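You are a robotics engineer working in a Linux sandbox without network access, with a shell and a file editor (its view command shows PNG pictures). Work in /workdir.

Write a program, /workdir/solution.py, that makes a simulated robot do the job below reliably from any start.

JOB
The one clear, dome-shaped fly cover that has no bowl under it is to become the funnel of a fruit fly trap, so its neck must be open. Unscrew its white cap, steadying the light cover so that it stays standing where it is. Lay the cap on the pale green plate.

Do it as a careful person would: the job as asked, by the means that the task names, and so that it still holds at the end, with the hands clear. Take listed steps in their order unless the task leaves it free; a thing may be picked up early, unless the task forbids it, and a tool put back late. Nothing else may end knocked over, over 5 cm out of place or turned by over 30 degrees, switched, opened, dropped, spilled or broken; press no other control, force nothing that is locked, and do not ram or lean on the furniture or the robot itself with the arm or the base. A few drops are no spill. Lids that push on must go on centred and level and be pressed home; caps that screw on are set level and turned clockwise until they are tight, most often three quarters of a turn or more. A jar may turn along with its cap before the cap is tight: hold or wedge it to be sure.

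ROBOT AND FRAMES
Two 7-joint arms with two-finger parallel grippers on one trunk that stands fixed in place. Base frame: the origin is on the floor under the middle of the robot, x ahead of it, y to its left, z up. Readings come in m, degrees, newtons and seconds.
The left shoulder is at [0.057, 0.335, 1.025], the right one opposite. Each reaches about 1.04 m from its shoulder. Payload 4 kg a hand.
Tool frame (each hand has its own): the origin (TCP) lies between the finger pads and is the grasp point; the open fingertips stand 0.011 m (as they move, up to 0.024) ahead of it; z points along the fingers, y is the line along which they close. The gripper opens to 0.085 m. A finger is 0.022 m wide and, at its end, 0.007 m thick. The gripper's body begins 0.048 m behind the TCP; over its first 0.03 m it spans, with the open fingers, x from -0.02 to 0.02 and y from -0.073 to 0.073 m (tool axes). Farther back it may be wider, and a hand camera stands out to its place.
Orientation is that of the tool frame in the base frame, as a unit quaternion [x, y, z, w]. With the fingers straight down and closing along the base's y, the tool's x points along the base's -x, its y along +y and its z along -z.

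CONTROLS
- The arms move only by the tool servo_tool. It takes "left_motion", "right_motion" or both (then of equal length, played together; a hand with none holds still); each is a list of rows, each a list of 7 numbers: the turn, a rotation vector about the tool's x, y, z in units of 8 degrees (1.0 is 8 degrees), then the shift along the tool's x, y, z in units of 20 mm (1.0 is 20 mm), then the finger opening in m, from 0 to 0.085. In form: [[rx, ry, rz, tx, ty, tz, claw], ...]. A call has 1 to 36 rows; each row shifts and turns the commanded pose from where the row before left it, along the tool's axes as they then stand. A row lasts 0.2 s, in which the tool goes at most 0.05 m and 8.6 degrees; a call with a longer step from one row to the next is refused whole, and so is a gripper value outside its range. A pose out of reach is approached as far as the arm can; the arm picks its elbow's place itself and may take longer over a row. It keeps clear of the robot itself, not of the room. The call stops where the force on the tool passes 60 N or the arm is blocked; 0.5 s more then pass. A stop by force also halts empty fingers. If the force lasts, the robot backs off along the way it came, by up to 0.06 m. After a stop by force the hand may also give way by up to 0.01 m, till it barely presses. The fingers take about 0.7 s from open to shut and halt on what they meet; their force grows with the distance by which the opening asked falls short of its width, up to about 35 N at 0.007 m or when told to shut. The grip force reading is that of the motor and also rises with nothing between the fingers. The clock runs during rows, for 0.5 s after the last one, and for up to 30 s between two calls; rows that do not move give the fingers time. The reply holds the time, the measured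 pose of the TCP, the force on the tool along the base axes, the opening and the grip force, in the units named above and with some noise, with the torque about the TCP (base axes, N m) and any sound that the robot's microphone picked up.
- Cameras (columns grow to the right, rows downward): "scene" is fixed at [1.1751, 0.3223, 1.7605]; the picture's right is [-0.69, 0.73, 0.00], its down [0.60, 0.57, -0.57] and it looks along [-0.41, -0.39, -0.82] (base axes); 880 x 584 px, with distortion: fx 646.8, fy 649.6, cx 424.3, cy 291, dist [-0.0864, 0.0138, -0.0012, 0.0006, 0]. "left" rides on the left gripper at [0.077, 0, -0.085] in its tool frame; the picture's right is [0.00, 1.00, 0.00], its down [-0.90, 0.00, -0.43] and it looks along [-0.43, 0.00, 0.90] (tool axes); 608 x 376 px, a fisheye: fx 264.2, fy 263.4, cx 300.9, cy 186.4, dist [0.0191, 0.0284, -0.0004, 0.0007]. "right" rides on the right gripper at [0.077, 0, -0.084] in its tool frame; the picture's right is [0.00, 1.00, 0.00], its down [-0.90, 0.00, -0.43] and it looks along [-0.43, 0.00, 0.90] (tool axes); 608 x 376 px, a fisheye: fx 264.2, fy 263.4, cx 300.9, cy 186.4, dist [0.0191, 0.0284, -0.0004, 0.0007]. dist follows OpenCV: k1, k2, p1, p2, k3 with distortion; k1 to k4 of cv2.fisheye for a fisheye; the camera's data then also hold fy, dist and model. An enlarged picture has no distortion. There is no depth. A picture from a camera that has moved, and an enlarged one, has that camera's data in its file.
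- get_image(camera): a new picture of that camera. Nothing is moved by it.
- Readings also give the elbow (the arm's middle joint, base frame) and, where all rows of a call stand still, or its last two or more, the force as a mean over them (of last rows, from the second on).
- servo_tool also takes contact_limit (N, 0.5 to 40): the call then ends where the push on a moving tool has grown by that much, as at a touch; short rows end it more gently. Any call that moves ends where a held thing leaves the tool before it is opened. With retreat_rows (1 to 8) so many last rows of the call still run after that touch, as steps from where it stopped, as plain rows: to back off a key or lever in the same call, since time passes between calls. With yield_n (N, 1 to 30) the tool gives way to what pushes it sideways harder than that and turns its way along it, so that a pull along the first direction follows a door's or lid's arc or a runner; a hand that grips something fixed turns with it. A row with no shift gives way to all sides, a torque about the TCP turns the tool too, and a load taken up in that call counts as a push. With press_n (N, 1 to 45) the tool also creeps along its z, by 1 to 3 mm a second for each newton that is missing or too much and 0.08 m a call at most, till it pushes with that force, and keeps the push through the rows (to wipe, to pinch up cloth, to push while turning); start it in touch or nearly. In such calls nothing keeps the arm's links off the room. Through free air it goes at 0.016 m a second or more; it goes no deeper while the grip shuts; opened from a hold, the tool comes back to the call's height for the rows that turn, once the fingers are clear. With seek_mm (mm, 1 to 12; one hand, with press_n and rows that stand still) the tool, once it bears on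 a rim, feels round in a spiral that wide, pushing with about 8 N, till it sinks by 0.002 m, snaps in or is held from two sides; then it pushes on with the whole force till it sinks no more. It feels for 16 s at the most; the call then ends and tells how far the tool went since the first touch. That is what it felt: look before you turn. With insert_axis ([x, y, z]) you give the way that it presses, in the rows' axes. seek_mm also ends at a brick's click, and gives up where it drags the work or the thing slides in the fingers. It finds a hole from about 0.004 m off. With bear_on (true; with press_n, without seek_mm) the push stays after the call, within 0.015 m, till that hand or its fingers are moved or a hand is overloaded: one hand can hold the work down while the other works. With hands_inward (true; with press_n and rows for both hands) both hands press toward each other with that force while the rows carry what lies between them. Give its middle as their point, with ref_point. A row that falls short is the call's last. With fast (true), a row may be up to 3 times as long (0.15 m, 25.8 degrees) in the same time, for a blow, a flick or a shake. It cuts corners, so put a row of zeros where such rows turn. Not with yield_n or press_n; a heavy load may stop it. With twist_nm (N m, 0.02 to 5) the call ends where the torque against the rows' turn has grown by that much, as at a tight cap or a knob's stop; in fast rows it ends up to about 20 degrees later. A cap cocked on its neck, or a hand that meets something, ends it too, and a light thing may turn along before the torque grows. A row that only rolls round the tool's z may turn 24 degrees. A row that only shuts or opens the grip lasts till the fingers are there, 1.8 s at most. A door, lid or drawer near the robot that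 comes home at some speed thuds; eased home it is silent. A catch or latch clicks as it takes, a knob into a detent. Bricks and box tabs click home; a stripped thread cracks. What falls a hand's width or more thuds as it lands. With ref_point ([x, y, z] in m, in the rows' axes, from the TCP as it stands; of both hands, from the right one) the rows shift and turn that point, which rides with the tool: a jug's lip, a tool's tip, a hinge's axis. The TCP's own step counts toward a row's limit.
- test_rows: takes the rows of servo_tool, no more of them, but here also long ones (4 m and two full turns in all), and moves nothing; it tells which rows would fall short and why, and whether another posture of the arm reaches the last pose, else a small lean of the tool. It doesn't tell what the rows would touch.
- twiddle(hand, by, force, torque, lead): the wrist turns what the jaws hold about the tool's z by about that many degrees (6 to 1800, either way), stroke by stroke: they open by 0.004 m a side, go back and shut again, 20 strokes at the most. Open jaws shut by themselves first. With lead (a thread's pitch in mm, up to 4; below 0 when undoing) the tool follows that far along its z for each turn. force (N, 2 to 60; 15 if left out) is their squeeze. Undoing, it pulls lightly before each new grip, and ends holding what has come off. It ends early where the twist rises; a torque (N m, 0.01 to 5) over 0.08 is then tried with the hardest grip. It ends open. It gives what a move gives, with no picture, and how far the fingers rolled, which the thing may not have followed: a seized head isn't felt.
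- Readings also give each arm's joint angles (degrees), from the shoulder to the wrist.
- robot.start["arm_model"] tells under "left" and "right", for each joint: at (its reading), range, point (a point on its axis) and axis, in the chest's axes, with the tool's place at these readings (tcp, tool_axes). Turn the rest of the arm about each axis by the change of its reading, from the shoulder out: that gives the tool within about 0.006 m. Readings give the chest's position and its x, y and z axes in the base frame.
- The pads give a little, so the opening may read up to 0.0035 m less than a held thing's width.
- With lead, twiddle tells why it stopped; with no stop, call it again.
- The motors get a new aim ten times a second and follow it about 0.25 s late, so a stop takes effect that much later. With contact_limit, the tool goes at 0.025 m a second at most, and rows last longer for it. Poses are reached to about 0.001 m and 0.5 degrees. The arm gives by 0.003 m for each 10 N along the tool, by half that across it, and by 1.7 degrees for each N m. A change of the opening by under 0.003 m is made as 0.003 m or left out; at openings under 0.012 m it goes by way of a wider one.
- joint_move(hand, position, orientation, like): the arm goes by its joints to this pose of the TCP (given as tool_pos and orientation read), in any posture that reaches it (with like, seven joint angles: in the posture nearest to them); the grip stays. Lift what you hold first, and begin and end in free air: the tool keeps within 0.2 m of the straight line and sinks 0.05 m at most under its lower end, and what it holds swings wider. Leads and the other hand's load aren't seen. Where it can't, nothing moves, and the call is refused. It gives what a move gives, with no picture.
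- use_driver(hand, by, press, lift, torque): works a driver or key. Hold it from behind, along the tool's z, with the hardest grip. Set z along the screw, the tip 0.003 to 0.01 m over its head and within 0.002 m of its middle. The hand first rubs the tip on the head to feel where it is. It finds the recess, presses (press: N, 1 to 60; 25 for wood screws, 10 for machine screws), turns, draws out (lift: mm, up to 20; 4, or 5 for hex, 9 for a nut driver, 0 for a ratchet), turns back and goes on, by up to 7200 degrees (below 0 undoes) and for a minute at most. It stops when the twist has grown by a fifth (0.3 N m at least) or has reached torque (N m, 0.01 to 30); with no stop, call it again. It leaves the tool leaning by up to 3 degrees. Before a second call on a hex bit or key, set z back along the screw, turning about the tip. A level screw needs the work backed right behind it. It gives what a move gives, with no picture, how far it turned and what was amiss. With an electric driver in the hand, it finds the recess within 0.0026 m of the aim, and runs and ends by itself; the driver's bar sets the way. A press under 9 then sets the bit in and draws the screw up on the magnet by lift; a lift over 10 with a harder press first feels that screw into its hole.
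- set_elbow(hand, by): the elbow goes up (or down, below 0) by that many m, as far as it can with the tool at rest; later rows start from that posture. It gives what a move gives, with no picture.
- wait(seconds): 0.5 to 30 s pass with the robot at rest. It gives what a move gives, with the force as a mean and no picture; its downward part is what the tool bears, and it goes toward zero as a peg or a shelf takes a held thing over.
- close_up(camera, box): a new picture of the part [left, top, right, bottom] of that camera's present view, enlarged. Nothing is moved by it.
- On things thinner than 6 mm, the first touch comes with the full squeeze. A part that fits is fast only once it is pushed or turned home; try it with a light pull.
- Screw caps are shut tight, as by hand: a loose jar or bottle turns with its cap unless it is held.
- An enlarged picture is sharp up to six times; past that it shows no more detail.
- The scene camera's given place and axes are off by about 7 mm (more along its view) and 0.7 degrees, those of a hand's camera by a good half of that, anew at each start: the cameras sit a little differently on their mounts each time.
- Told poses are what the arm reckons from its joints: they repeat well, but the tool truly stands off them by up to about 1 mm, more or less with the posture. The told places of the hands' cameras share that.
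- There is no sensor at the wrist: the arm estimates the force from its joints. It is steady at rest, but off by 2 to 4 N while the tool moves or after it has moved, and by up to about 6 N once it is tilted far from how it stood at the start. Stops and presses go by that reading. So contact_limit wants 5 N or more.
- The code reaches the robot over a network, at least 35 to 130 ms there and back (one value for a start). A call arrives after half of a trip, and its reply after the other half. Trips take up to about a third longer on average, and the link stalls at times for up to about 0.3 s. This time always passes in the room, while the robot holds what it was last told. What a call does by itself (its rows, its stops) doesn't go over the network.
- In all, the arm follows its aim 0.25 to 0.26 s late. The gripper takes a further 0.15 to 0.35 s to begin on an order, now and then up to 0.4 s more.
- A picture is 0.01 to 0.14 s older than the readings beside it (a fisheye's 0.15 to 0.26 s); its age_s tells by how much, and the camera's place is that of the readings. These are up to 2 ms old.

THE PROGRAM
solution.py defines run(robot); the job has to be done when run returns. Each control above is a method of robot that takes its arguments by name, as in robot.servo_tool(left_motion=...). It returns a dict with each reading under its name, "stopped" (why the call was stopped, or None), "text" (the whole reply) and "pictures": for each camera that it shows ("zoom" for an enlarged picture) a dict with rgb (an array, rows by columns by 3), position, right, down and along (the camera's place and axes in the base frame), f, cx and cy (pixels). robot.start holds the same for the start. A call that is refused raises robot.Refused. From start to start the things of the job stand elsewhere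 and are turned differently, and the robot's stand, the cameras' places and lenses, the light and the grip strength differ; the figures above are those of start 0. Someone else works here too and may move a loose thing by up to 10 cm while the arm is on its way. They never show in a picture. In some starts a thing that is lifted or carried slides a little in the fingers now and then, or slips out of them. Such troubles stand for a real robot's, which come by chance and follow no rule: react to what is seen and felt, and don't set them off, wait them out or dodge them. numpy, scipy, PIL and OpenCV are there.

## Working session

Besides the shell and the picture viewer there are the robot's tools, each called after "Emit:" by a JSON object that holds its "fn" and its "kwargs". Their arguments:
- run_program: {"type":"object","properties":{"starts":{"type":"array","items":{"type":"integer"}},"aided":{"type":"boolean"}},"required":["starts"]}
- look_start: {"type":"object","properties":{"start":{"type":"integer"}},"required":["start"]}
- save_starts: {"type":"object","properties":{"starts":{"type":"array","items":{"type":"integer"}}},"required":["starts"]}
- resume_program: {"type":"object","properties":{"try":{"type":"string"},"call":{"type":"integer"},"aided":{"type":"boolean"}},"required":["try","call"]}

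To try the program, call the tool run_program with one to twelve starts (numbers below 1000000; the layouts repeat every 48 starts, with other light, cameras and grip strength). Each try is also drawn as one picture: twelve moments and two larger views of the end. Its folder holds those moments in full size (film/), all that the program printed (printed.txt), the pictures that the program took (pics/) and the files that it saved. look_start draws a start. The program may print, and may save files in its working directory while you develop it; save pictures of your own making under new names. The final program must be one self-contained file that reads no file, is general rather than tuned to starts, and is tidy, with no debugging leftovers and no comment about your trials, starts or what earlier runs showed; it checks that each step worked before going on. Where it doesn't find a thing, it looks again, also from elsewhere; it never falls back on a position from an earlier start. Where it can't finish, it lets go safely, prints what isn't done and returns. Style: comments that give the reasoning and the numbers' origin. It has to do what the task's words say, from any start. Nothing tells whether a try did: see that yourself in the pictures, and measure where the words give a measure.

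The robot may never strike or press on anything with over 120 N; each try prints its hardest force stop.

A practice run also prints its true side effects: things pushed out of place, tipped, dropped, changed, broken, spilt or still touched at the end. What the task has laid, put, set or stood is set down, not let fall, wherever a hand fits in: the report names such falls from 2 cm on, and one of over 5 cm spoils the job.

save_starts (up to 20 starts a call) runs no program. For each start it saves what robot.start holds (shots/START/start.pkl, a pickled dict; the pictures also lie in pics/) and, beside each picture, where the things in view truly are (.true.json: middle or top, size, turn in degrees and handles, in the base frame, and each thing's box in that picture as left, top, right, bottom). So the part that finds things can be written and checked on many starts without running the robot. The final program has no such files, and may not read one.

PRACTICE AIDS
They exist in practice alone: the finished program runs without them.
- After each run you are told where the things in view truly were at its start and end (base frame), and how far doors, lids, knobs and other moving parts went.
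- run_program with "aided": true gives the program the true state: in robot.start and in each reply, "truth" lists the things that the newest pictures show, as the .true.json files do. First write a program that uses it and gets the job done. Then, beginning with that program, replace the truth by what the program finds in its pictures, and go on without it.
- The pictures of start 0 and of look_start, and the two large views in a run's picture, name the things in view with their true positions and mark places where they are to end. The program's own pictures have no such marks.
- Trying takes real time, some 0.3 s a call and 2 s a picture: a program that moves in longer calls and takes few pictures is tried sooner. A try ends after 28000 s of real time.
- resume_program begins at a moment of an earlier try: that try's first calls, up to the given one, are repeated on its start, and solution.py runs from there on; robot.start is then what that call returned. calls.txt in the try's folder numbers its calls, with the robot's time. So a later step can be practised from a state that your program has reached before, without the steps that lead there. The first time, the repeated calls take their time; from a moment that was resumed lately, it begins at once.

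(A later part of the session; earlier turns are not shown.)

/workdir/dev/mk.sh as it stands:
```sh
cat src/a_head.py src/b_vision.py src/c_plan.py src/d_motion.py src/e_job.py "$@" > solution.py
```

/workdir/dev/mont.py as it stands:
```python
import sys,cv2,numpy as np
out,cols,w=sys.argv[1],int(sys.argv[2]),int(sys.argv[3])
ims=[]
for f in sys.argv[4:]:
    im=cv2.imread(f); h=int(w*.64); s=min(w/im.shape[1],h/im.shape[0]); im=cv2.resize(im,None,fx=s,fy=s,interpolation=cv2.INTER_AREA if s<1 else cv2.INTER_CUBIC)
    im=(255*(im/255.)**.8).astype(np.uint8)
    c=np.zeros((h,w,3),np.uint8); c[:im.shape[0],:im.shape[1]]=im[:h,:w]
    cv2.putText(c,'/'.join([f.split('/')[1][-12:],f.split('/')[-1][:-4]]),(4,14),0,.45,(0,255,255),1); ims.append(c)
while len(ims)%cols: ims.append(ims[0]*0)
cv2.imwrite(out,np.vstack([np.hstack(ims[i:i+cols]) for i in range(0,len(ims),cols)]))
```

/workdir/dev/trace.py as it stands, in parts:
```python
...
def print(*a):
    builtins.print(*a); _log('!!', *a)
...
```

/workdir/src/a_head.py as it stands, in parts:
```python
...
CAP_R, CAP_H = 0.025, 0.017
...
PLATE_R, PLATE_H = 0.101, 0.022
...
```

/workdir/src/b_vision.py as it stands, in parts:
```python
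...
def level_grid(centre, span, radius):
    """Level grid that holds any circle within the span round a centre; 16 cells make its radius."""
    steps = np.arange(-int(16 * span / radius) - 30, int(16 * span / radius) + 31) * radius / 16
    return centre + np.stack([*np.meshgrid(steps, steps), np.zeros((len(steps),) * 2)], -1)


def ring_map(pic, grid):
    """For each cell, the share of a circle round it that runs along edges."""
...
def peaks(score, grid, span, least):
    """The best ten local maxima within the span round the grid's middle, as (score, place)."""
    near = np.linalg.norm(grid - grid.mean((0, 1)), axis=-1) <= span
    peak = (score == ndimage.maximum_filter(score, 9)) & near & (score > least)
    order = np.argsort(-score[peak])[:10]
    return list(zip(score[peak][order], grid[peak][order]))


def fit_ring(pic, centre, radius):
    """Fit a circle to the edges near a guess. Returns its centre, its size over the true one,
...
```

```bash
cd /workdir && for s in 1025 1038 1052; do echo == $s; grep -B3 "## lift_off" runs/020_start$s/trace.txt | sed 's/ q\[[^]]*\]//; s/plate \[[^]]*\]//; s/ plate\[.*//' | cut -c1-170 ; done; sh dev/mk.sh dev/trace.py
```

```text
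== 1025
mv t129 l p[ 0.955 -0.009  0.906] e[-0.1  0.9 -0.1] 0.4 F[0.7 0.7 1.7] w0.0496 gap23 oF [-3.   1.5  4.8] oz 0.8781   
mv t130 l p[ 0.955 -0.01   0.911] e[ 0.3  0.5 -5.5] 0.4 F[ 0.8  2.2 -3. ] w0.0496 gap23 oF [-4.6  2.9  3. ] oz 0.8818   
mv t132 l p[ 0.955 -0.01   0.907] e[0.3 0.1 0.3] 0.3 F[-0.1  2.3  0.3] w0.0496 gap23 oF [-3.4  1.1  4.7] oz 0.8782   
## lift_off False top [ 0.9622 -0.0128  0.8999] yaw 270.0  turned 120  TRUE cover[0.96, -0.013, 0.824] y-92.0 t0
--
mv t156 l p[ 0.955 -0.009  0.908] e[0.  0.6 0.6] 0.4 F[3.3 1.7 0.3] w0.0496 gap24 oF [-4.4  1.1  3. ] oz 0.8780   
mv t157 l p[ 0.955 -0.01   0.913] e[ 0.5  0.1 -5. ] 0.4 F[ 2.7  2.4 -3.9] w0.0496 gap24 oF [-2.8  1.5  2.9] oz 0.8820   
mv t159 l p[ 0.955 -0.01   0.909] e[ 0.6 -0.4  1.2] 0.2 F[ 1.5  1.5 -0.6] w0.0496 gap24 oF [-2.8  1.6  5.5] oz 0.8783   
## lift_off False top [ 0.9621 -0.0125  0.8999] yaw 270.0  turned 240  TRUE cover[0.96, -0.013, 0.824] y-92.0 t0
--
mv t181 l p[ 0.955 -0.009  0.909] e[-0.3  0.6  0.8] 0.4 F[0.3 1.  2. ] w0.0496 gap25 oF [-4.   2.8 -1. ] oz 0.8781   
mv t183 l p[ 0.955 -0.009  0.918] e[-0.3  0.6 -0.1] 0.4 F[ 1.1  0.6 -0.2] w0.0496 gap30 oF [-4.2  3.9  0.5] oz 0.8780   
mv t185 l p[ 0.954 -0.009  0.938] e[-0.5  0.6 -0.5] 0.3 F[ 0.7  2.3 -1.4] w0.0496 gap43 oF [-4.2  3.8  0.6] oz 0.8779   
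## lift_off True top [ 0.9622 -0.0121  0.8999] yaw 270.0  turned 360  TRUE cover[0.96, -0.013, 0.824] y-92.0 t0
== 1038
mv t131 l p[0.97  0.118 0.904] e[-0.7  0.8 -0.8] 0.3 F[-1.7 -0.7 -2.9] w0.0496 gap33 oF [1.  4.7 1.4] oz 0.8761   
mv t132 l p[0.969 0.117 0.909] e[-1.1  0.4 -6.1] 0.4 F[-0.2  0.8 -8.9] w0.0496 gap33 oF [-2.1  4.4  3.3] oz 0.8800   
mv t134 l p[0.97  0.117 0.905] e[-0.7 -0.   0.1] 0.1 F[-0.7  0.7 -5.7] w0.0496 gap33 oF [0.8 4.2 2.5] oz 0.8763   
## lift_off False top [0.978  0.1138 0.8997] yaw 300.0  turned 130  TRUE cover[0.976, 0.113, 0.824] y-61.0 t0
--
mv t162 l p[0.97  0.118 0.906] e[-0.6  0.5  0.2] 0.1 F[-0.5 -1.1 -3.6] w0.0496 gap34 oF [-1.   4.4  1.1] oz 0.8765   
mv t163 l p[0.971 0.117 0.911] e[-0.3 -0.3 -5.3] 0.6 F[ 0.7  0.3 -8.9] w0.0496 gap34 oF [-1.9  4.2  4.2] oz 0.8799   
mv t165 l p[0.97  0.117 0.907] e[-0.5 -0.8  1.2] 0.3 F[-0.7  1.2 -5.2] w0.0496 gap34 oF [-0.7  3.8  3. ] oz 0.8764   
## lift_off False top [0.9785 0.1144 0.8997] yaw 300.0  turned 260  TRUE cover[0.976, 0.114, 0.824] y-62.0 t0
--
mv t192 l p[0.971 0.118 0.906] e[-0.7  0.9 -0.1] 0.1 F[-1.2  0.  -2.8] w0.0493 gap33 oF [-0.5  5.5  2.8] oz 0.8764   
mv t194 l p[0.971 0.117 0.917] e[-0.  -0.2  0.8] 0.3 F[ 0.8  2.5 -1.5] w0.0493 gap36 oF [-2.2  4.4  2.6] oz 0.8765   
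mv t196 l p[0.97  0.117 0.936] e[-1.  -0.6 -0. ] 0.4 F[ 0.7  1.1 -4. ] w0.0493 gap43 oF [-2.6  4.3  2.5] oz 0.8765   
## lift_off True top [0.9789 0.114  0.8997] yaw 300.0  turned 390  TRUE cover[0.977, 0.114, 0.824] y-62.0 t0
== 1052
mv t119 r p[0.796 0.075 0.905] e[ 0.1 -1.2 -0.7] 0.3 F[-0.8  1.   0.9] w0.0497 gap40 oF [-1.2  2.6  5.6] oz 0.8764   
mv t120 r p[0.795 0.075 0.907] e[-0.5 -1.3 -8.8] 0.9 F[ 2.   1.2 -5.1] w0.0497 gap40 oF [-3.7  3.1  7.6] oz 0.8767   
mv t121 r p[0.795 0.075 0.906] e[-0.3 -0.9  0.2] 0.3 F[-0.9 -1.5 -0.2] w0.0497 gap40 oF [-1.8  2.8  6.6] oz 0.8764   
## lift_off False top [0.8029 0.0801 0.9006] yaw 11.0  turned 130  TRUE cover[0.803, 0.081, 0.824] y11.0 t0
--
mv t147 r p[0.796 0.075 0.907] e[-0.2 -0.3  0.4] 0.4 F[-1.6  1.7 -1.8] w0.0497 gap41 oF [-0.4  2.4  5.4] oz 0.8762   
mv t149 r p[0.796 0.074 0.912] e[-0.5 -0.8 -4.9] 0.7 F[ 1.2  2.4 -8.4] w0.0497 gap41 oF [-2.5  1.5  9.6] oz 0.8794   
mv t150 r p[0.796 0.075 0.908] e[-0.2  0.1  1.5] 0.3 F[-1.3  1.3 -2.3] w0.0497 gap41 oF [-1.   2.7  6.4] oz 0.8764   
## lift_off False top [0.8036 0.0788 0.9006] yaw 11.0  turned 260  TRUE cover[0.804, 0.079, 0.824] y12.0 t0
--
mv t173 r p[0.796 0.075 0.908] e[-0.1 -0.1  0.4] 0.4 F[-1.2  0.7  0.5] w0.0497 gap41 oF [-0.9  2.3  5.8] oz 0.8762   
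mv t175 r p[0.795 0.075 0.917] e[-0.9 -0.2 -0.5] 0.4 F[-1.8  0.6 -1.6] w0.0497 gap44 oF [-0.5  1.9  6.1] oz 0.8762   
mv t177 r p[0.795 0.075 0.937] e[-0.6 -0.5 -0.2] 0.4 F[-2.7  1.4 -0.6] w0.0497 gap51 oF [-1.   2.3  6.3] oz 0.8762   
## lift_off True top [0.8033 0.0788 0.9006] yaw 11.0  turned 390  TRUE cover[0.804, 0.079, 0.824] y12.0 t0
```

Emit:
{"fn": "run_program", "kwargs": {"starts": [1056,1058,1059,1060,1061,1062,1063,1064,1065,1066,1067,1068]}}

```text
start 1056: the program ran to its end; ended at 248 s after 132 calls; force stops 0; side effects: none; picture: runs/021_start1056/film.png
truly, at the start (base frame, m): dip bowl cover middle [0.936, 0.078, 0.823], turned -148.0 degrees; green side plate middle [1.085, -0.231, 0.761], turned -113.0 degrees
truly, at the end (base frame, m): dip bowl cover middle [0.935, 0.078, 0.823], turned -147.0 degrees; green side plate middle [1.085, -0.231, 0.761], turned -113.0 degrees
Done: the cover stands with its neck open, and its cap lies on the plate.

start 1058: the program ran to its end; ended at 200 s after 116 calls; force stops 0; side effects: none; picture: runs/021_start1058/film.png
truly, at the start (base frame, m): dip bowl cover middle [0.869, -0.097, 0.823], turned 146.0 degrees; green side plate middle [1.107, -0.28, 0.761], turned -116.0 degrees; dip bowl cover cap middle [0.869, -0.097, 0.892], turned 146.0 degrees
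truly, at the end (base frame, m): dip bowl cover middle [0.872, -0.095, 0.823], turned 149.0 degrees; green side plate middle [1.107, -0.28, 0.761], turned -116.0 degrees
Done: the cover stands with its neck open, and its cap lies on the plate.

start 1059: the program ran to its end; ended at 233 s after 132 calls; force stops 0; side effects: none; picture: runs/021_start1059/film.png
truly, at the start (base frame, m): dip bowl cover middle [0.771, 0.125, 0.823], turned -86.0 degrees; green side plate middle [1.112, -0.193, 0.761], turned 5.0 degrees; dip bowl cover cap middle [0.771, 0.125, 0.892], turned -86.0 degrees
truly, at the end (base frame, m): dip bowl cover middle [0.768, 0.125, 0.823], turned -84.0 degrees; green side plate middle [1.112, -0.193, 0.761], turned 5.0 degrees
Done: the cover stands with its neck open, and its cap lies on the plate.

start 1060: the program ran to its end; ended at 194 s after 110 calls; force stops 0; side effects: none; picture: runs/021_start1060/film.png
truly, at the start (base frame, m): dip bowl cover middle [0.793, -0.039, 0.823], turned 17.0 degrees; green side plate middle [1.132, -0.434, 0.761], turned -50.0 degrees; dip bowl cover cap middle [0.793, -0.039, 0.892], turned 17.0 degrees
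truly, at the end (base frame, m): dip bowl cover middle [0.796, -0.044, 0.823], turned 23.0 degrees; green side plate middle [1.132, -0.434, 0.761], turned -50.0 degrees
Done: the cover stands with its neck open, and its cap lies on the plate.

start 1061: the program ran to its end; ended at 234 s after 132 calls; force stops 0; side effects: none; picture: runs/021_start1061/film.png
truly, at the start (base frame, m): dip bowl cover middle [0.79, 0.052, 0.823], turned -109.0 degrees; green side plate middle [1.088, -0.315, 0.761], turned 8.0 degrees; dip bowl cover cap middle [0.79, 0.052, 0.892], turned -109.0 degrees
truly, at the end (base frame, m): dip bowl cover middle [0.789, 0.051, 0.823], turned -109.0 degrees; green side plate middle [1.088, -0.315, 0.761], turned 8.0 degrees
Done: the cover stands with its neck open, and its cap lies on the plate.

start 1062: the program ran to its end; ended at 225 s after 130 calls; force stops 0; side effects: none; picture: runs/021_start1062/film.png
truly, at the start (base frame, m): dip bowl cover middle [0.855, -0.044, 0.823], turned -37.0 degrees; green side plate middle [1.093, -0.323, 0.761], turned 130.0 degrees; dip bowl cover cap middle [0.855, -0.044, 0.892], turned -37.0 degrees
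truly, at the end (base frame, m): dip bowl cover middle [0.853, -0.046, 0.823], turned -34.0 degrees; green side plate middle [1.093, -0.323, 0.761], turned 130.0 degrees
Done: the cover stands with its neck open, and its cap lies on the plate.

start 1063: the program ran to its end; ended at 652 s after 365 calls; force stops 0; side effects: none; picture: runs/021_start1063/film.png
truly, at the start (base frame, m): dip bowl cover middle [0.847, -0.113, 0.823], turned 161.0 degrees; green side plate middle [1.018, -0.302, 0.761], turned 67.0 degrees
truly, at the end (base frame, m): dip bowl cover middle [0.847, -0.111, 0.823], turned 162.0 degrees; green side plate middle [1.018, -0.302, 0.761], turned 67.0 degrees
Trouble: the cover is not where it was.
Trouble: the cover is not where it was.
Trouble: the cover is not where it was.
Trouble: the cover is not where it was.
Trouble: the cover is not where it was.
Done: the cover stands with its neck open, and its cap lies on the plate.

start 1064: the program ran to its end; ended at 242 s after 133 calls; force stops 0; side effects: none; picture: runs/021_start1064/film.png
truly, at the start (base frame, m): dip bowl cover middle [0.81, 0.117, 0.823], turned 166.0 degrees; green side plate middle [1.077, -0.241, 0.761], turned 84.0 degrees; dip bowl cover cap middle [0.81, 0.117, 0.892], turned 166.0 degrees
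truly, at the end (base frame, m): dip bowl cover middle [0.81, 0.118, 0.823], turned 167.0 degrees; green side plate middle [1.077, -0.241, 0.761], turned 84.0 degrees
The cap goes on the table first: the plate is not where it was.
Done: the cover stands with its neck open, and its cap lies on the plate.

start 1065: the program ran to its end; ended at 215 s after 128 calls; force stops 0; side effects: none; picture: runs/021_start1065/film.png
truly, at the start (base frame, m): dip bowl cover middle [0.727, 0.18, 0.823], turned -120.0 degrees; green side plate middle [1.06, -0.216, 0.761], turned -38.0 degrees; dip bowl cover cap middle [0.727, 0.18, 0.892], turned -120.0 degrees
truly, at the end (base frame, m): dip bowl cover middle [0.715, 0.191, 0.823], turned -105.0 degrees; green side plate middle [1.06, -0.216, 0.761], turned -38.0 degrees
Done: the cover stands with its neck open, and its cap lies on the plate.

start 1066: the program ran to its end; ended at 193 s after 110 calls; force stops 0; side effects: none; picture: runs/021_start1066/film.png
truly, at the start (base frame, m): dip bowl cover middle [0.699, -0.032, 0.823], turned 139.0 degrees; green side plate middle [1.078, -0.299, 0.761], turned -73.0 degrees; dip bowl cover cap middle [0.699, -0.032, 0.892], turned 139.0 degrees
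truly, at the end (base frame, m): dip bowl cover middle [0.702, -0.03, 0.823], turned 142.0 degrees; green side plate middle [1.078, -0.299, 0.761], turned -73.0 degrees
Done: the cover stands with its neck open, and its cap lies on the plate.

start 1067: the program ran to its end; ended at 238 s after 132 calls; force stops 0; side effects: none; picture: runs/021_start1067/film.png
truly, at the start (base frame, m): dip bowl cover middle [0.715, 0.153, 0.823], turned -58.0 degrees; green side plate middle [0.897, -0.158, 0.761], turned -61.0 degrees; dip bowl cover cap middle [0.715, 0.153, 0.892], turned -58.0 degrees
truly, at the end (base frame, m): dip bowl cover middle [0.712, 0.152, 0.823], turned -55.0 degrees; green side plate middle [0.897, -0.158, 0.761], turned -61.0 degrees
Done: the cover stands with its neck open, and its cap lies on the plate.

start 1068: the program ran to its end; ended at 1080 s after 614 calls; force stops 0; side effects: none; picture: runs/021_start1068/film.png
truly, at the start (base frame, m): dip bowl cover middle [0.822, 0.074, 0.823], turned 88.0 degrees; green side plate middle [1.01, -0.129, 0.761], turned -66.0 degrees
truly, at the end (base frame, m): dip bowl cover middle [0.822, 0.075, 0.823], turned 88.0 degrees; green side plate middle [1.01, -0.129, 0.761], turned -66.0 degrees
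Trouble: the cover is not where it was.
Trouble: the cover is not where it was.
Trouble: the cover is not where it was.
Trouble: the cover is not where it was.
Trouble: the cover is not where it was.
Trouble: the cover is not where it was.
Trouble: the cover is not where it was.
Trouble: the cover is not where it was.
Trouble: the cover is not where it was.
Trouble: the cover is not where it was.
Trouble: the cover is not where it was.
Trouble: the cover is not where it was.
Not done: the cap is still on the cover.
```

```bash
cd /workdir && for s in 1068 1063; do echo == $s; grep -v "^gr" runs/021_start$s/trace.txt | cut -c1-190 | sed -n '13,44p'; done
```

```text
== 1068
   calib [ 0.8232  0.0732  0.9004 -0.0022 -0.0048  0.0026 -0.0019 -0.016  -0.1996 -0.0525 -0.004  -0.0002 -0.0014 -0.071  -0.1615  0.0731] [0.3 1.2 1.6 0.9 0.2 1.2 1.7 0.7] [-0.2  0.2 -0.   
## measure_cover  top [0.8232 0.0732 0.9004] yaw 87.0 plate None turned 0 
   agreed 5.84 s 1.95 [ 1.01 -0.15  0.75] l 1.91 [ 1.01 -0.13  0.75] r 1.97 [ 1.011 -0.129  0.75 ]
## find_plate  top [0.8232 0.0732 0.9004] yaw 87.0 plate [ 1.0112 -0.1286  0.7504] turned 0 
   plan {'merit': 173, 'holder': 'left', 'turner': 'right', 'spot': (0.068, 0.008), 'azimuth': -19, 'dip': 50, 'first': 16, 'last': 68}
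jm t72 l p[0.758 0.162 1.03 ] e[0. 0. 0.] 0.0 F[1.5 9.1 3.8] w0.0852 q[ 15  43   8 114  10 -66  88] gap395 
mv t74 l p[0.757 0.162 0.998] e[-0.3  0.1  0.1] 0.2 F[1.7 8.5 3.3] w0.0189 q[ 15  48   8 114  10 -71  89] gap408 oF [ 1.7  1.6 -0.4] oz 1.1502   
## cap_on_cover [0.8228 0.0728 0.9004] top [0.8232 0.0732 0.9004] yaw 87.0 plate [ 1.0112 -0.1286  0.7504] turned 0 
mv t81 l p[0.757 0.163 0.878] e[ 0.2  0.5 -0.5] 0.2 F[-0.1  6.8  3.7] w0.0189 q[ 15  65   8 110   7 -84  90] gap465 oF [ 1.6  1.7 -0.2] oz 1.1502   
## cap_on_cover [0.8227 0.0728 0.9004] top [0.8232 0.0732 0.9004] yaw 87.0 plate [ 1.0112 -0.1286  0.7504] turned 0 
mv t84 l p[0.804 0.146 0.876] e[-0.6  0.  -0.9] 0.2 F[1.5 7.9 3.5] w0.0189 q[ 15  66   7 100   7 -75  90] gap461 oF [ 1.8  1.7 -1. ] oz 1.1502   
jm t90 r p[0.795 0.047 1.03 ] e[0. 0. 0.] 0.0 F[-0.1 -0.7  0.5] w0.0852 q[ 21  50  -4  45 -13  47  25] gap102 
mv t92 r p[0.794 0.048 1.007] e[-0.6  0.4 -0.1] 0.1 F[ 0.4 -0.4  0.3] w0.0620 q[ 21  51  -4  49 -13  43  26] gap89 oF [1.5 8.  4.1] oz 0.8769   
## cap_on_cover  top [0.8232 0.0732 0.9004] yaw 87.0 plate [ 1.0112 -0.1286  0.7504] turned 0 
!! Trouble: the cover is not where it was.
jm t97 r p[ 0.55  -0.329  1.15 ] e[0. 0. 0.] 0.0 F[2.8 1.1 0.7] w0.0624 q[  2  -8   2 124   2   4  -1] gap467 
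mv t101 l p[0.757 0.163 1.03 ] e[-0.2  0.4 -0.4] 0.1 F[1.6 8.3 3.6] w0.0189 q[ 15  43   8 114  11 -66  88] gap404 oF [ 3.   1.6 -0.7] oz 1.1502   
jm t106 l p[0.55  0.33  1.149] e[0. 0. 0.] 0.0 F[1.2 4.7 2.6] w0.0189 q[  1  -8   2 124  -6   4   6] gap523 
   agreed 4.77 s 1.75 [0.823 0.058 0.9  ] l 1.51 [0.824 0.074 0.9  ] r 1.50 [0.824 0.074 0.9  ]
## find_cover sc 1.51 top [0.8241 0.074  0.9004] yaw 87.0 plate [ 1.0112 -0.1286  0.7504] turned 0 
jm t116 l p[0.687 0.165 0.995] e[0. 0. 0.] 0.0 F[1.2 5.5 3.1] w0.0189 q[  1  29  -2 111  60 -31  21] gap403 
mv t121 l p[0.686 0.164 0.996] e[-0.6 -0.8  0.2] 0.3 F[0.7 5.4 2.9] w0.0189 q[-23  34 -36 111  42 -16 -71] gap439 oF [ 2.   0.7 -0.2] oz 1.1503   
mv t125 l p[0.736 0.111 1.065] e[-0.6 -0.6 -0.2] 0.1 F[1.  2.6 1. ] w0.0189 q[ -8  48 -62  59  51  64 -20] gap366 oF [ 2.1 -0.9 -1.1] oz 1.1503   
jm t130 l p[0.55  0.33  1.149] e[0. 0. 0.] 0.0 F[1.6 5.2 2.6] w0.0189 q[ -2  -8  -2 124  -5   4   5] gap522 
jm t136 r p[ 0.703 -0.037  0.996] e[0. 0. 0.] 0.0 F[ 2.3 -0.1  0.4] w0.0624 q[ 12  34  -2 100  67 -26  12] gap311 
mv t140 r p[ 0.703 -0.038  0.995] e[-0.5  0.2 -0.3] 0.4 F[3.9 1.6 2.5] w0.0624 q[ -9  40 -36 100  45 -10 -74] gap347 oF [2.2 5.7 3.5] oz 1.1499   
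mv t144 r p[0.744 0.022 1.066] e[-0.1  0.1  0.6] 0.7 F[-1.7  0.3 -1. ] w0.0624 q[  9  55 -60  41  52  70 -12] gap270 oF [1.6 6.4 3.4] oz 1.1497   
jm t150 r p[ 0.55 -0.33  1.15] e[0. 0. 0.] 0.0 F[ 0.4  0.9 -0.6] w0.0624 q[  1  -8   1 124  -3   4   4] gap522 
   calib [ 0.8229  0.0732  0.9005 -0.0022 -0.0048  0.0024 -0.002  -0.0348 -0.2307 -0.0307 -0.0036 -0.0003 -0.0019 -0.0635 -0.1629  0.0432] [0.2 1.1 1.7 1.  0.1 1.3 1.9 0.9] [-0.4  0.2  0.1  
## measure_cover  top [0.8229 0.0732 0.9005] yaw 87.0 plate [ 1.0112 -0.1286  0.7504] turned 0 
   agreed 5.84 s 1.95 [ 1.01 -0.15  0.75] l 1.91 [ 1.009 -0.129  0.75 ] r 1.98 [ 1.012 -0.128  0.75 ]
## find_plate  top [0.8229 0.0732 0.9005] yaw 87.0 plate [ 1.0116 -0.1282  0.7505] turned 0 
== 1063
   calib [ 0.8464 -0.1136  0.8995  0.0061 -0.002  -0.0002  0.002   0.1893 -0.0761  0.0697 -0.0005 -0.0032  0.0022  0.0136  0.0666  0.0644] [0.3 1.  0.8 0.6 0.4 1.  1.5 0.4] [ 0.4  0.3 -0.5 -
## measure_cover  top [ 0.8464 -0.1136  0.8995] yaw 161.0 plate None turned 0 
   agreed 5.59 s 1.89 [ 1.011 -0.292  0.75 ] l 1.75 [ 1.017 -0.3    0.75 ] r 1.95 [ 1.017 -0.302  0.75 ]
## find_plate  top [ 0.8464 -0.1136  0.8995] yaw 161.0 plate [ 1.0166 -0.3022  0.7495] turned 0 
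   plan {'merit': 173, 'holder': 'left', 'turner': 'right', 'spot': (0.068, 0.008), 'azimuth': -29, 'dip': 50, 'first': -1, 'last': 51}
jm t74 l p[ 0.723 -0.068  1.03 ] e[0. 0. 0.] 0.0 F[-1.2 -1.2  0.6] w0.0852 q[ 38  44   9 102  -1 -48  83] gap194 
mv t76 l p[ 0.724 -0.068  1.004] e[ 0.  -0.2 -0.1] 0.4 F[-2.9 -1.7  1. ] w0.0187 q[ 38  47  10 103  -2 -52  83] gap207 oF [0.8 3.2 3.4] oz 1.1502   
## cap_on_cover [ 0.8464 -0.1134  0.8995] top [ 0.8464 -0.1136  0.8995] yaw 161.0 plate [ 1.0166 -0.3022  0.7495] turned 0 
mv t83 l p[ 0.724 -0.067  0.884] e[0.6 0.3 0.7] 0.4 F[-2.6 -2.7  0.2] w0.0187 q[ 37  62   8 101  -4 -64  82] gap285 oF [0.9 3.2 3.5] oz 1.1502   
## cap_on_cover [ 0.8465 -0.1134  0.8995] top [ 0.8464 -0.1136  0.8995] yaw 161.0 plate [ 1.0166 -0.3022  0.7495] turned 0 
mv t87 l p[ 0.767 -0.091  0.877] e[ 0.3  0.7 -0.3] 0.5 F[-2.6 -2.4  0.5] w0.0187 q[ 37  65   9  90  -4 -57  82] gap277 oF [0.9 3.2 3.4] oz 1.1502   
jm t92 r p[ 0.812 -0.13   1.029] e[0. 0. 0.] 0.0 F[-0.4  1.3  0.5] w0.0852 q[  9  41  -4  62 -10  38  20] gap97 
mv t94 r p[ 0.811 -0.13   1.006] e[-0.2 -0.1  0.2] 0.1 F[0.8 1.4 1.6] w0.0619 q[  9  42  -5  65 -11  34  21] gap84 oF [-2.9 -1.9  0.5] oz 0.8777   
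## cap_on_cover  top [ 0.8464 -0.1136  0.8995] yaw 161.0 plate [ 1.0166 -0.3022  0.7495] turned 0 
!! Trouble: the cover is not where it was.
jm t98 r p[ 0.549 -0.33   1.15 ] e[0. 0. 0.] 0.0 F[1.6 1.9 3.6] w0.0624 q[  1  -8   1 124   2   4  -2] gap282 
mv t102 l p[ 0.724 -0.067  1.03 ] e[0.1 0.1 0.2] 0.3 F[-1.6 -2.   0.8] w0.0187 q[ 38  44   9 102  -2 -48  84] gap201 oF [1.4 2.5 3.2] oz 1.1498   
jm t107 l p[0.55 0.33 1.15] e[0. 0. 0.] 0.0 F[-1.3 -1.2 -1.3] w0.0187 q[ -4  -8  -3 124 -10   5  10] gap521 
   agreed 3.38 s 1.70 [ 0.841 -0.11   0.9  ] r 1.69 [ 0.847 -0.112  0.9  ]
## find_cover sc 1.69 top [ 0.8472 -0.1123  0.8995] yaw 161.0 plate [ 1.0166 -0.3022  0.7495] turned 0 
jm t120 l p[0.73  0.003 0.994] e[0. 0. 0.] 0.0 F[-1.9 -1.1  1.1] w0.0187 q[ 16  38  -1  93  72 -25   4] gap278 
mv t125 l p[0.73  0.003 0.994] e[-0.   0.2 -0. ] 0.4 F[-1.3 -1.   1.2] w0.0187 q[ -3  43 -32  91  69  -8 -99] gap313 oF [0.  2.7 2.7] oz 1.1499   
mv t129 l p[ 0.768 -0.059  1.064] e[-0.5  0.1 -0.3] 0.5 F[-0.8 -0.7  1.2] w0.0187 q[ 19  63 -72  20  66  79  -5] gap240 oF [-1.3  1.9  2.9] oz 1.1499   
jm t136 l p[0.55  0.329 1.15 ] e[0. 0. 0.] 0.0 F[-2.5 -1.5 -0.2] w0.0187 q[ -2  -8  -2 124  -4   4   4] gap521 
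jm t142 r p[ 0.705 -0.196  0.995] e[0. 0. 0.] 0.0 F[ 0.2 -0.2  2.8] w0.0624 q[ -1  30  -1 110  61 -30  19] gap439 
mv t147 r p[ 0.705 -0.195  0.994] e[-0.2  0.3 -0.4] 0.4 F[-0.4  1.6  1.9] w0.0624 q[-24  35 -35 108  43 -15 -72] gap479 oF [-2.2 -1.2 -1.2] oz 1.1505   
mv t150 r p[ 0.758 -0.146  1.064] e[-0.3 -1.   0. ] 0.2 F[-0.7 -0.4  1.7] w0.0624 q[-11  49 -64  57  52  66 -19] gap413 oF [-2.5 -0.6 -0.9] oz 1.1505   
jm t156 r p[ 0.55  -0.33   1.151] e[0. 0. 0.] 0.0 F[-0.7  3.2  2.2] w0.0624 q[  1  -8   1 124  -5   4   5] gap522 
   calib [ 0.8461 -0.1133  0.8998  0.0062 -0.0021 -0.0005  0.0017  0.1697 -0.0764  0.0514 -0.0004 -0.0032  0.0022  0.0398  0.0661  0.0667] [0.3 1.  0.7 0.7 0.3 0.8 1.4 0.3] [ 0.5  0.1 -0.3 -
## measure_cover  top [ 0.8461 -0.1133  0.8998] yaw 161.0 plate [ 1.0166 -0.3022  0.7495] turned 0 
   agreed 5.60 s 1.90 [ 1.011 -0.291  0.75 ] l 1.75 [ 1.017 -0.301  0.75 ] r 1.95 [ 1.016 -0.301  0.75 ]
## find_plate  top [ 0.8461 -0.1133  0.8998] yaw 161.0 plate [ 1.016  -0.3014  0.7498] turned 0 
```

```bash
cd /workdir && echo 1065; grep -v "agreed" runs/021_start1065/trace.txt | cut -c1-190 | sed -n '14,48p'; echo 1064;  grep -A6 "lift_off" runs/021_start1064/trace.txt | cut -c1-190
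```

```text
1065
## find_plate  top [0.7265 0.179  0.9006] yaw 240.0 plate [ 1.0566 -0.2166  0.7506] turned 0 
   plan {'merit': 153, 'holder': 'left', 'turner': 'right', 'spot': (0.0636, -0.021), 'azimuth': 2, 'dip': 40, 'first': 45, 'last': 81}
jm t79 l p[0.612 0.132 1.031] e[0. 0. 0.] 0.0 F[ 2.1  3.2 -4.5] w0.0852 q[ 46  37   7 131 -44 -74  89] gap303 
mv t81 l p[0.612 0.133 1.001] e[-0.1  1.   0.3] 0.2 F[ 2.4  3.  -3.7] w0.0192 q[ 45  42   7 131 -43 -78  85] gap316 oF [ 1.3 -0.3 -1.5] oz 1.1499   
## cap_on_cover [0.7264 0.1791 0.9006] top [0.7265 0.179  0.9006] yaw 240.0 plate [ 1.0566 -0.2166  0.7506] turned 0 
mv t87 l p[0.612 0.133 0.88 ] e[-0.2  1.  -0.1] 0.2 F[ 1.5  3.7 -4. ] w0.0192 q[ 45  64   6 127 -44 -89  72] gap382 oF [ 1.3 -0.3 -1.5] oz 1.1499   
## cap_on_cover [0.7264 0.1791 0.9006] top [0.7265 0.179  0.9006] yaw 240.0 plate [ 1.0566 -0.2166  0.7506] turned 0 
mv t91 l p[0.662 0.135 0.876] e[ 0.1  1.3 -0.3] 0.2 F[ 0.1  3.8 -4.1] w0.0192 q[ 41  64   8 120 -39 -84  76] gap383 oF [ 1.4 -0.4 -1.5] oz 1.1499   
gr t92 l p[0.662 0.135 0.876] e[-0.1  1.1 -0.3] 0.2 F[-0.1  3.8 -4.1] w0.0072 q[ 41  64   8 120 -39 -84  76] gap383 oF [ 1.2 -0.2 -1.5] oz 1.1499   
jm t97 r p[0.706 0.138 1.03 ] e[0. 0. 0.] 0.0 F[-0.7 -1.1 -1.6] w0.0852 q[ 20  45 -10  62 -36  36  61] gap95 
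mv t99 r p[0.707 0.138 1.   ] e[0.6 0.1 0.2] 0.4 F[-0.5  0.2 -2.1] w0.0620 q[ 19  48 -13  65 -38  33  65] gap73 oF [-0.1  3.7 -4.4] oz 0.8765   
## cap_on_cover [0.726  0.1786 0.9006] top [0.7265 0.179  0.9006] yaw 240.0 plate [ 1.0566 -0.2166  0.7506] turned 0 
mv t104 r p[0.723 0.172 0.908] e[ 0.3 -0.2  0.2] 0.3 F[ 0.3 -0.4 -2.4] w0.0620 q[ 21  58 -15  61 -40  26  70] gap20 oF [-0.1  3.7 -4.3] oz 0.8765   
mv t106 r p[0.721 0.174 0.908] e[-0.   0.2  0.4] 0.4 F[-0.1 -1.  -2.4] w0.0624 q[ 33  53  -2  70 -45  11  53] gap15 oF [ 0.2  3.6 -4.4] oz 0.8764   
gr t107 r p[0.721 0.173 0.908] e[ 0.1 -0.2  0.2] 0.3 F[-0.1 -1.5 -1.9] w0.0500 q[ 33  53  -2  70 -45  11  53] gap15 oF [ 0.4  3.8 -4.5] oz 0.8764   
mv t109 r p[0.722 0.173 0.909] e[-2.7  2.   0.9] 0.7 F[-4.4  0.6 -0.8] w0.0500 q[ 18  67 -19  40 -33  51  77] gap20 oF [ 4.   3.3 -4.1] oz 0.8772   
gr t110 r p[0.724 0.171 0.908] e[-0.5 -0.1 -0.3] 0.2 F[ 0.5 -1.  -2.7] w0.0620 q[ 17  67 -19  41 -33  50  77] gap17 oF [ 1.4  4.  -3.7] oz 0.8772   
## cap_on_cover [0.7208 0.1842 0.9006] top [0.726  0.1786 0.9006] yaw 240.0 plate [ 1.0566 -0.2166  0.7506] turned 36 
mv t113 r p[0.716 0.179 0.908] e[ 0.7 -0.4  0.6] 0.3 F[-0.6 -0.4 -1.6] w0.0620 q[ 33  53  -3  71 -42  10  50] gap9 oF [ 1.7  3.8 -3.8] oz 0.8771   
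gr t114 r p[0.716 0.178 0.908] e[ 0.7 -0.5  0.5] 0.3 F[-0.4 -0.5 -1.3] w0.0496 q[ 33  53  -2  71 -42  10  50] gap9 oF [ 1.7  4.3 -3.6] oz 0.8771   
mv t116 r p[0.72  0.177 0.908] e[ 0.4 -0.   0.3] 0.2 F[-0.4 -1.1 -2.1] w0.0496 q[ 18  67 -18  41 -34  50  77] gap20 oF [ 1.1  4.7 -2.4] oz 0.8771   
gr t117 r p[0.72  0.177 0.908] e[ 0.4 -0.   0.3] 0.3 F[-0.5 -0.9 -2.6] w0.0624 q[ 18  67 -18  41 -34  50  77] gap17 oF [ 1.7  4.1 -2.5] oz 0.8771   
## cap_on_cover [0.7202 0.1848 0.9006] top [0.7208 0.1842 0.9006] yaw 240.0 plate [ 1.0566 -0.2166  0.7506] turned 72 
mv t120 r p[0.715 0.179 0.908] e[-0.2 -0.2  0.3] 0.2 F[ 0.5  0.1 -1.2] w0.0624 q[ 34  52  -2  71 -43  10  51] gap8 oF [ 1.9  4.2 -2.4] oz 0.8770   
gr t122 r p[0.715 0.179 0.909] e[ 0.2 -0.6  0.5] 0.1 F[ 0.1 -0.3 -0.9] w0.0500 q[ 34  52  -2  71 -43  10  51] gap8 oF [ 2.   4.3 -2.3] oz 0.8770   
mv t124 r p[0.719 0.177 0.909] e[-0.3 -0.1  0.3] 0.2 F[ 0.3 -0.8 -1.6] w0.0500 q[ 18  66 -19  42 -33  49  77] gap20 oF [ 1.4  3.7 -2.7] oz 0.8771   
gr t125 r p[0.719 0.178 0.909] e[-0.3 -0.   0.3] 0.2 F[-0.9 -0.1 -1.9] w0.0620 q[ 18  66 -19  42 -33  49  77] gap17 oF [ 1.9  2.7 -3. ] oz 0.8771   
## cap_on_cover [0.7193 0.1856 0.9006] top [0.7202 0.1848 0.9006] yaw 240.0 plate [ 1.0566 -0.2166  0.7506] turned 108 
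mv t128 r p[0.716 0.179 0.908] e[ 1.5 -1.2 -0.3] 0.2 F[ 0.6  0.1 -1.6] w0.0620 q[ 33  53  -3  71 -43   9  51] gap8 oF [ 2.2  2.9 -3.2] oz 0.8771   
gr t129 r p[0.714 0.18  0.909] e[ 0.4 -0.2  0. ] 0.1 F[ 1.1 -1.2 -0.9] w0.0496 q[ 33  53  -3  71 -43   9  51] gap7 oF [ 2.   3.6 -3.3] oz 0.8770   
mv t131 r p[0.718 0.179 0.909] e[ 0.3  0.3 -0.4] 0.1 F[ 0.3 -0.8 -1.9] w0.0496 q[ 17  66 -21  43 -30  48  76] gap20 oF [ 1.1  2.6 -3.7] oz 0.8771   
gr t132 r p[0.718 0.178 0.909] e[ 0.3  0.2 -0.3] 0.3 F[-0.5 -0.8 -2.3] w0.0628 q[ 17  66 -21  43 -30  48  76] gap17 oF [ 2.1  2.2 -3.9] oz 0.8771   
## cap_on_cover [0.7186 0.1857 0.9006] top [0.7193 0.1856 0.9006] yaw 240.0 plate [ 1.0566 -0.2166  0.7506] turned 144 
mv t135 r p[0.713 0.18  0.909] e[-0.7 -0.4  0.4] 0.4 F[ 0.2  0.5 -2.8] w0.0628 q[ 33  52  -3  71 -42  10  50] gap7 oF [ 2.1  2.3 -3.7] oz 0.8771   
gr t137 r p[0.713 0.18  0.909] e[-0.1 -0.9  0.4] 0.4 F[ 0.7  0.  -2.3] w0.0496 q[ 33  52  -3  71 -42  10  50] gap8 oF [ 2.1  2.7 -3.6] oz 0.8771   
1064
## lift_off True top [0.8089 0.1143 0.8996] yaw 166.0 plate [ 1.0781 -0.2436  0.7496] turned 338 
mv t165 r p[ 1.047 -0.246  0.815] e[0.6 0.5 0.3] 0.5 F[-0.9  0.2  1. ] w0.0501 q[  8  87  24  15 -33  21  10] gap355 oF [-0.4 -2.9  4.3] oz 0.8770   
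!! The cap goes on the table first: the plate is not where it was.
mv t169 r p[ 0.895 -0.01   0.817] e[0.9 0.6 2. ] 0.7 F[0.9 0.  0.9] w0.0501 q[  0  76 -36  54 -28   8  72] gap144 oF [-0.4 -2.8  4.6] oz 0.8771   
mv t171 r p[ 0.896 -0.009  0.787] e[1.2 0.9 1. ] 0.7 F[ 0.8  0.9 -1. ] w0.0501 q[  0  80 -38  53 -26   6  74] gap148 oF [-0.8 -2.5  5.1] oz 0.8771   
mv t173 r p[ 0.896 -0.01   0.775] e[1.8 0.5 1.1] 0.7 F[-0.6  0.7 -0.2] w0.0501 q[ -1  81 -40  52 -26   5  75] gap151 oF [-0.7 -2.4  4.9] oz 0.8771   
gr t174 r p[ 0.896 -0.009  0.775] e[1.6 1.  1.1] 0.5 F[0.7 0.2 0.5] w0.0619 q[ -1  81 -40  52 -25   5  75] gap150 oF [-0.5 -2.7  4.6] oz 0.8771   
```

```bash
cd /workdir && for s in 1068 1063 1064; do ls runs/021_start$s/pics | grep zoom.png | head -22 | tr '\n' ' '; echo; done
```

```text
012_zoom.png 016_zoom.png 020_zoom.png 023_zoom.png 027_zoom.png 031_zoom.png 035_zoom.png 038_zoom.png 050_zoom.png 054_zoom.png 062_zoom.png 076_zoom.png 079_zoom.png 083_zoom.png 086_zoom.png 090_zoom.png 093_zoom.png 097_zoom.png 100_zoom.png 112_zoom.png 116_zoom.png 123_zoom.png 
012_zoom.png 016_zoom.png 020_zoom.png 024_zoom.png 028_zoom.png 032_zoom.png 036_zoom.png 039_zoom.png 051_zoom.png 055_zoom.png 063_zoom.png 077_zoom.png 081_zoom.png 084_zoom.png 088_zoom.png 092_zoom.png 095_zoom.png 099_zoom.png 102_zoom.png 114_zoom.png 118_zoom.png 125_zoom.png 
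012_zoom.png 016_zoom.png 019_zoom.png 023_zoom.png 027_zoom.png 031_zoom.png 035_zoom.png 038_zoom.png 050_zoom.png 054_zoom.png 062_zoom.png 071_zoom.png 078_zoom.png 085_zoom.png 092_zoom.png 099_zoom.png 107_zoom.png 116_zoom.png 135_zoom.png 140_zoom.png 146_zoom.png 160_zoom.png 
```

```bash
cd /workdir && python dev/mont.py /tmp/m.png 3 500 runs/021_start1068/pics/062_zoom.png runs/021_start1068/pics/123_zoom.png runs/021_start1063/pics/063_zoom.png runs/021_start1063/pics/125_zoom.png runs/021_start1064/pics/116_zoom.png runs/021_start1065/pics/071_zoom.png; cat runs/021_start1068/pics/062_zoom.json
```

```text
{"position": [0.7966, 0.0506, 1.1194], "right": [0.6647, -0.7472, 0.0011], "down": [-0.7227, -0.6433, -0.2528], "along": [0.1897, 0.1673, -0.9675], "f": 1081.8, "cx": 301.1, "cy": 183.8, "age_s": 0.166}
```

View /tmp/m.png

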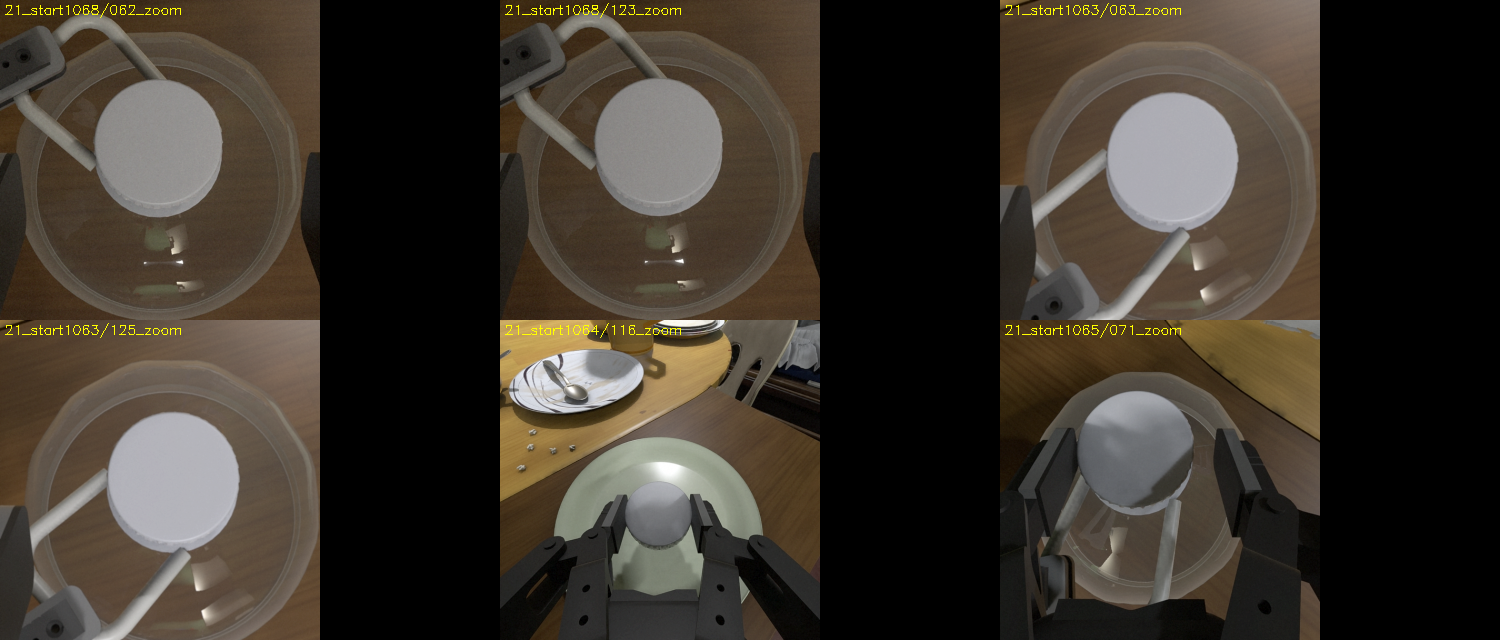

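```bash
cd /workdir && cat > dev/p.py <<'E'
import json,sys,glob,os
from PIL import Image
exec(''.join(open(f'/workdir/src/{f}.py').read() for f in ('a_head','b_vision','c_plan')))
np.set_printoptions(precision=4,suppress=True,linewidth=200)
def load(f):
    d=json.load(open(f[:-4]+'.json'))
    d={k:(np.array(v) if isinstance(v,list) and k!='dist' else v) for k,v in d.items()}
    d['rgb']=np.array(Image.open(f).convert('RGB')); d['white']=(0,0); d['camera']='right'
    return d
E
python - <<'E'
exec(open('dev/p.py').read())
for f,c,R,sp in (('1068/pics/062',(.8232,.0732,.9004),CAP_R,.012),('1063/pics/063',(.8464,-.1136,.8995),CAP_R,.012),('1063/pics/125',(.8464,-.1136,.8995),CAP_R,.012),('1064/pics/116',(1.078,-.2436,.7716),PLATE_R,.13)):
    pic=load(f'runs/021_start{f}_zoom.png'); g=level_grid(np.array(c),sp,R)
    for s,gu in peaks(ring_map(pic,g),g,sp,.2)[:3]: print(f,round(s,2),gu,fit_ring(pic,gu,R))
E
```

```text
1068/pics/062 0.91 [0.8263 0.0748 0.9004] (array([0.8246, 0.0756, 0.9004]), np.float64(1.0606887152229783), np.float64(0.5666666666666667))
1063/pics/063 0.92 [ 0.8464 -0.1183  0.8995] (array([ 0.8463, -0.1172,  0.8995]), np.float64(1.0153698886512637), np.float64(0.8555555555555555))
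1063/pics/125 0.92 [ 0.8448 -0.1183  0.8995] (array([ 0.8445, -0.1177,  0.8995]), np.float64(1.066231367152264), np.float64(0.6333333333333333))
1064/pics/116 0.54 [ 1.0906 -0.2373  0.7716] (array([ 1.0805, -0.2403,  0.7716]), np.float64(1.0152721383482672), np.float64(0.8111111111111111))
```

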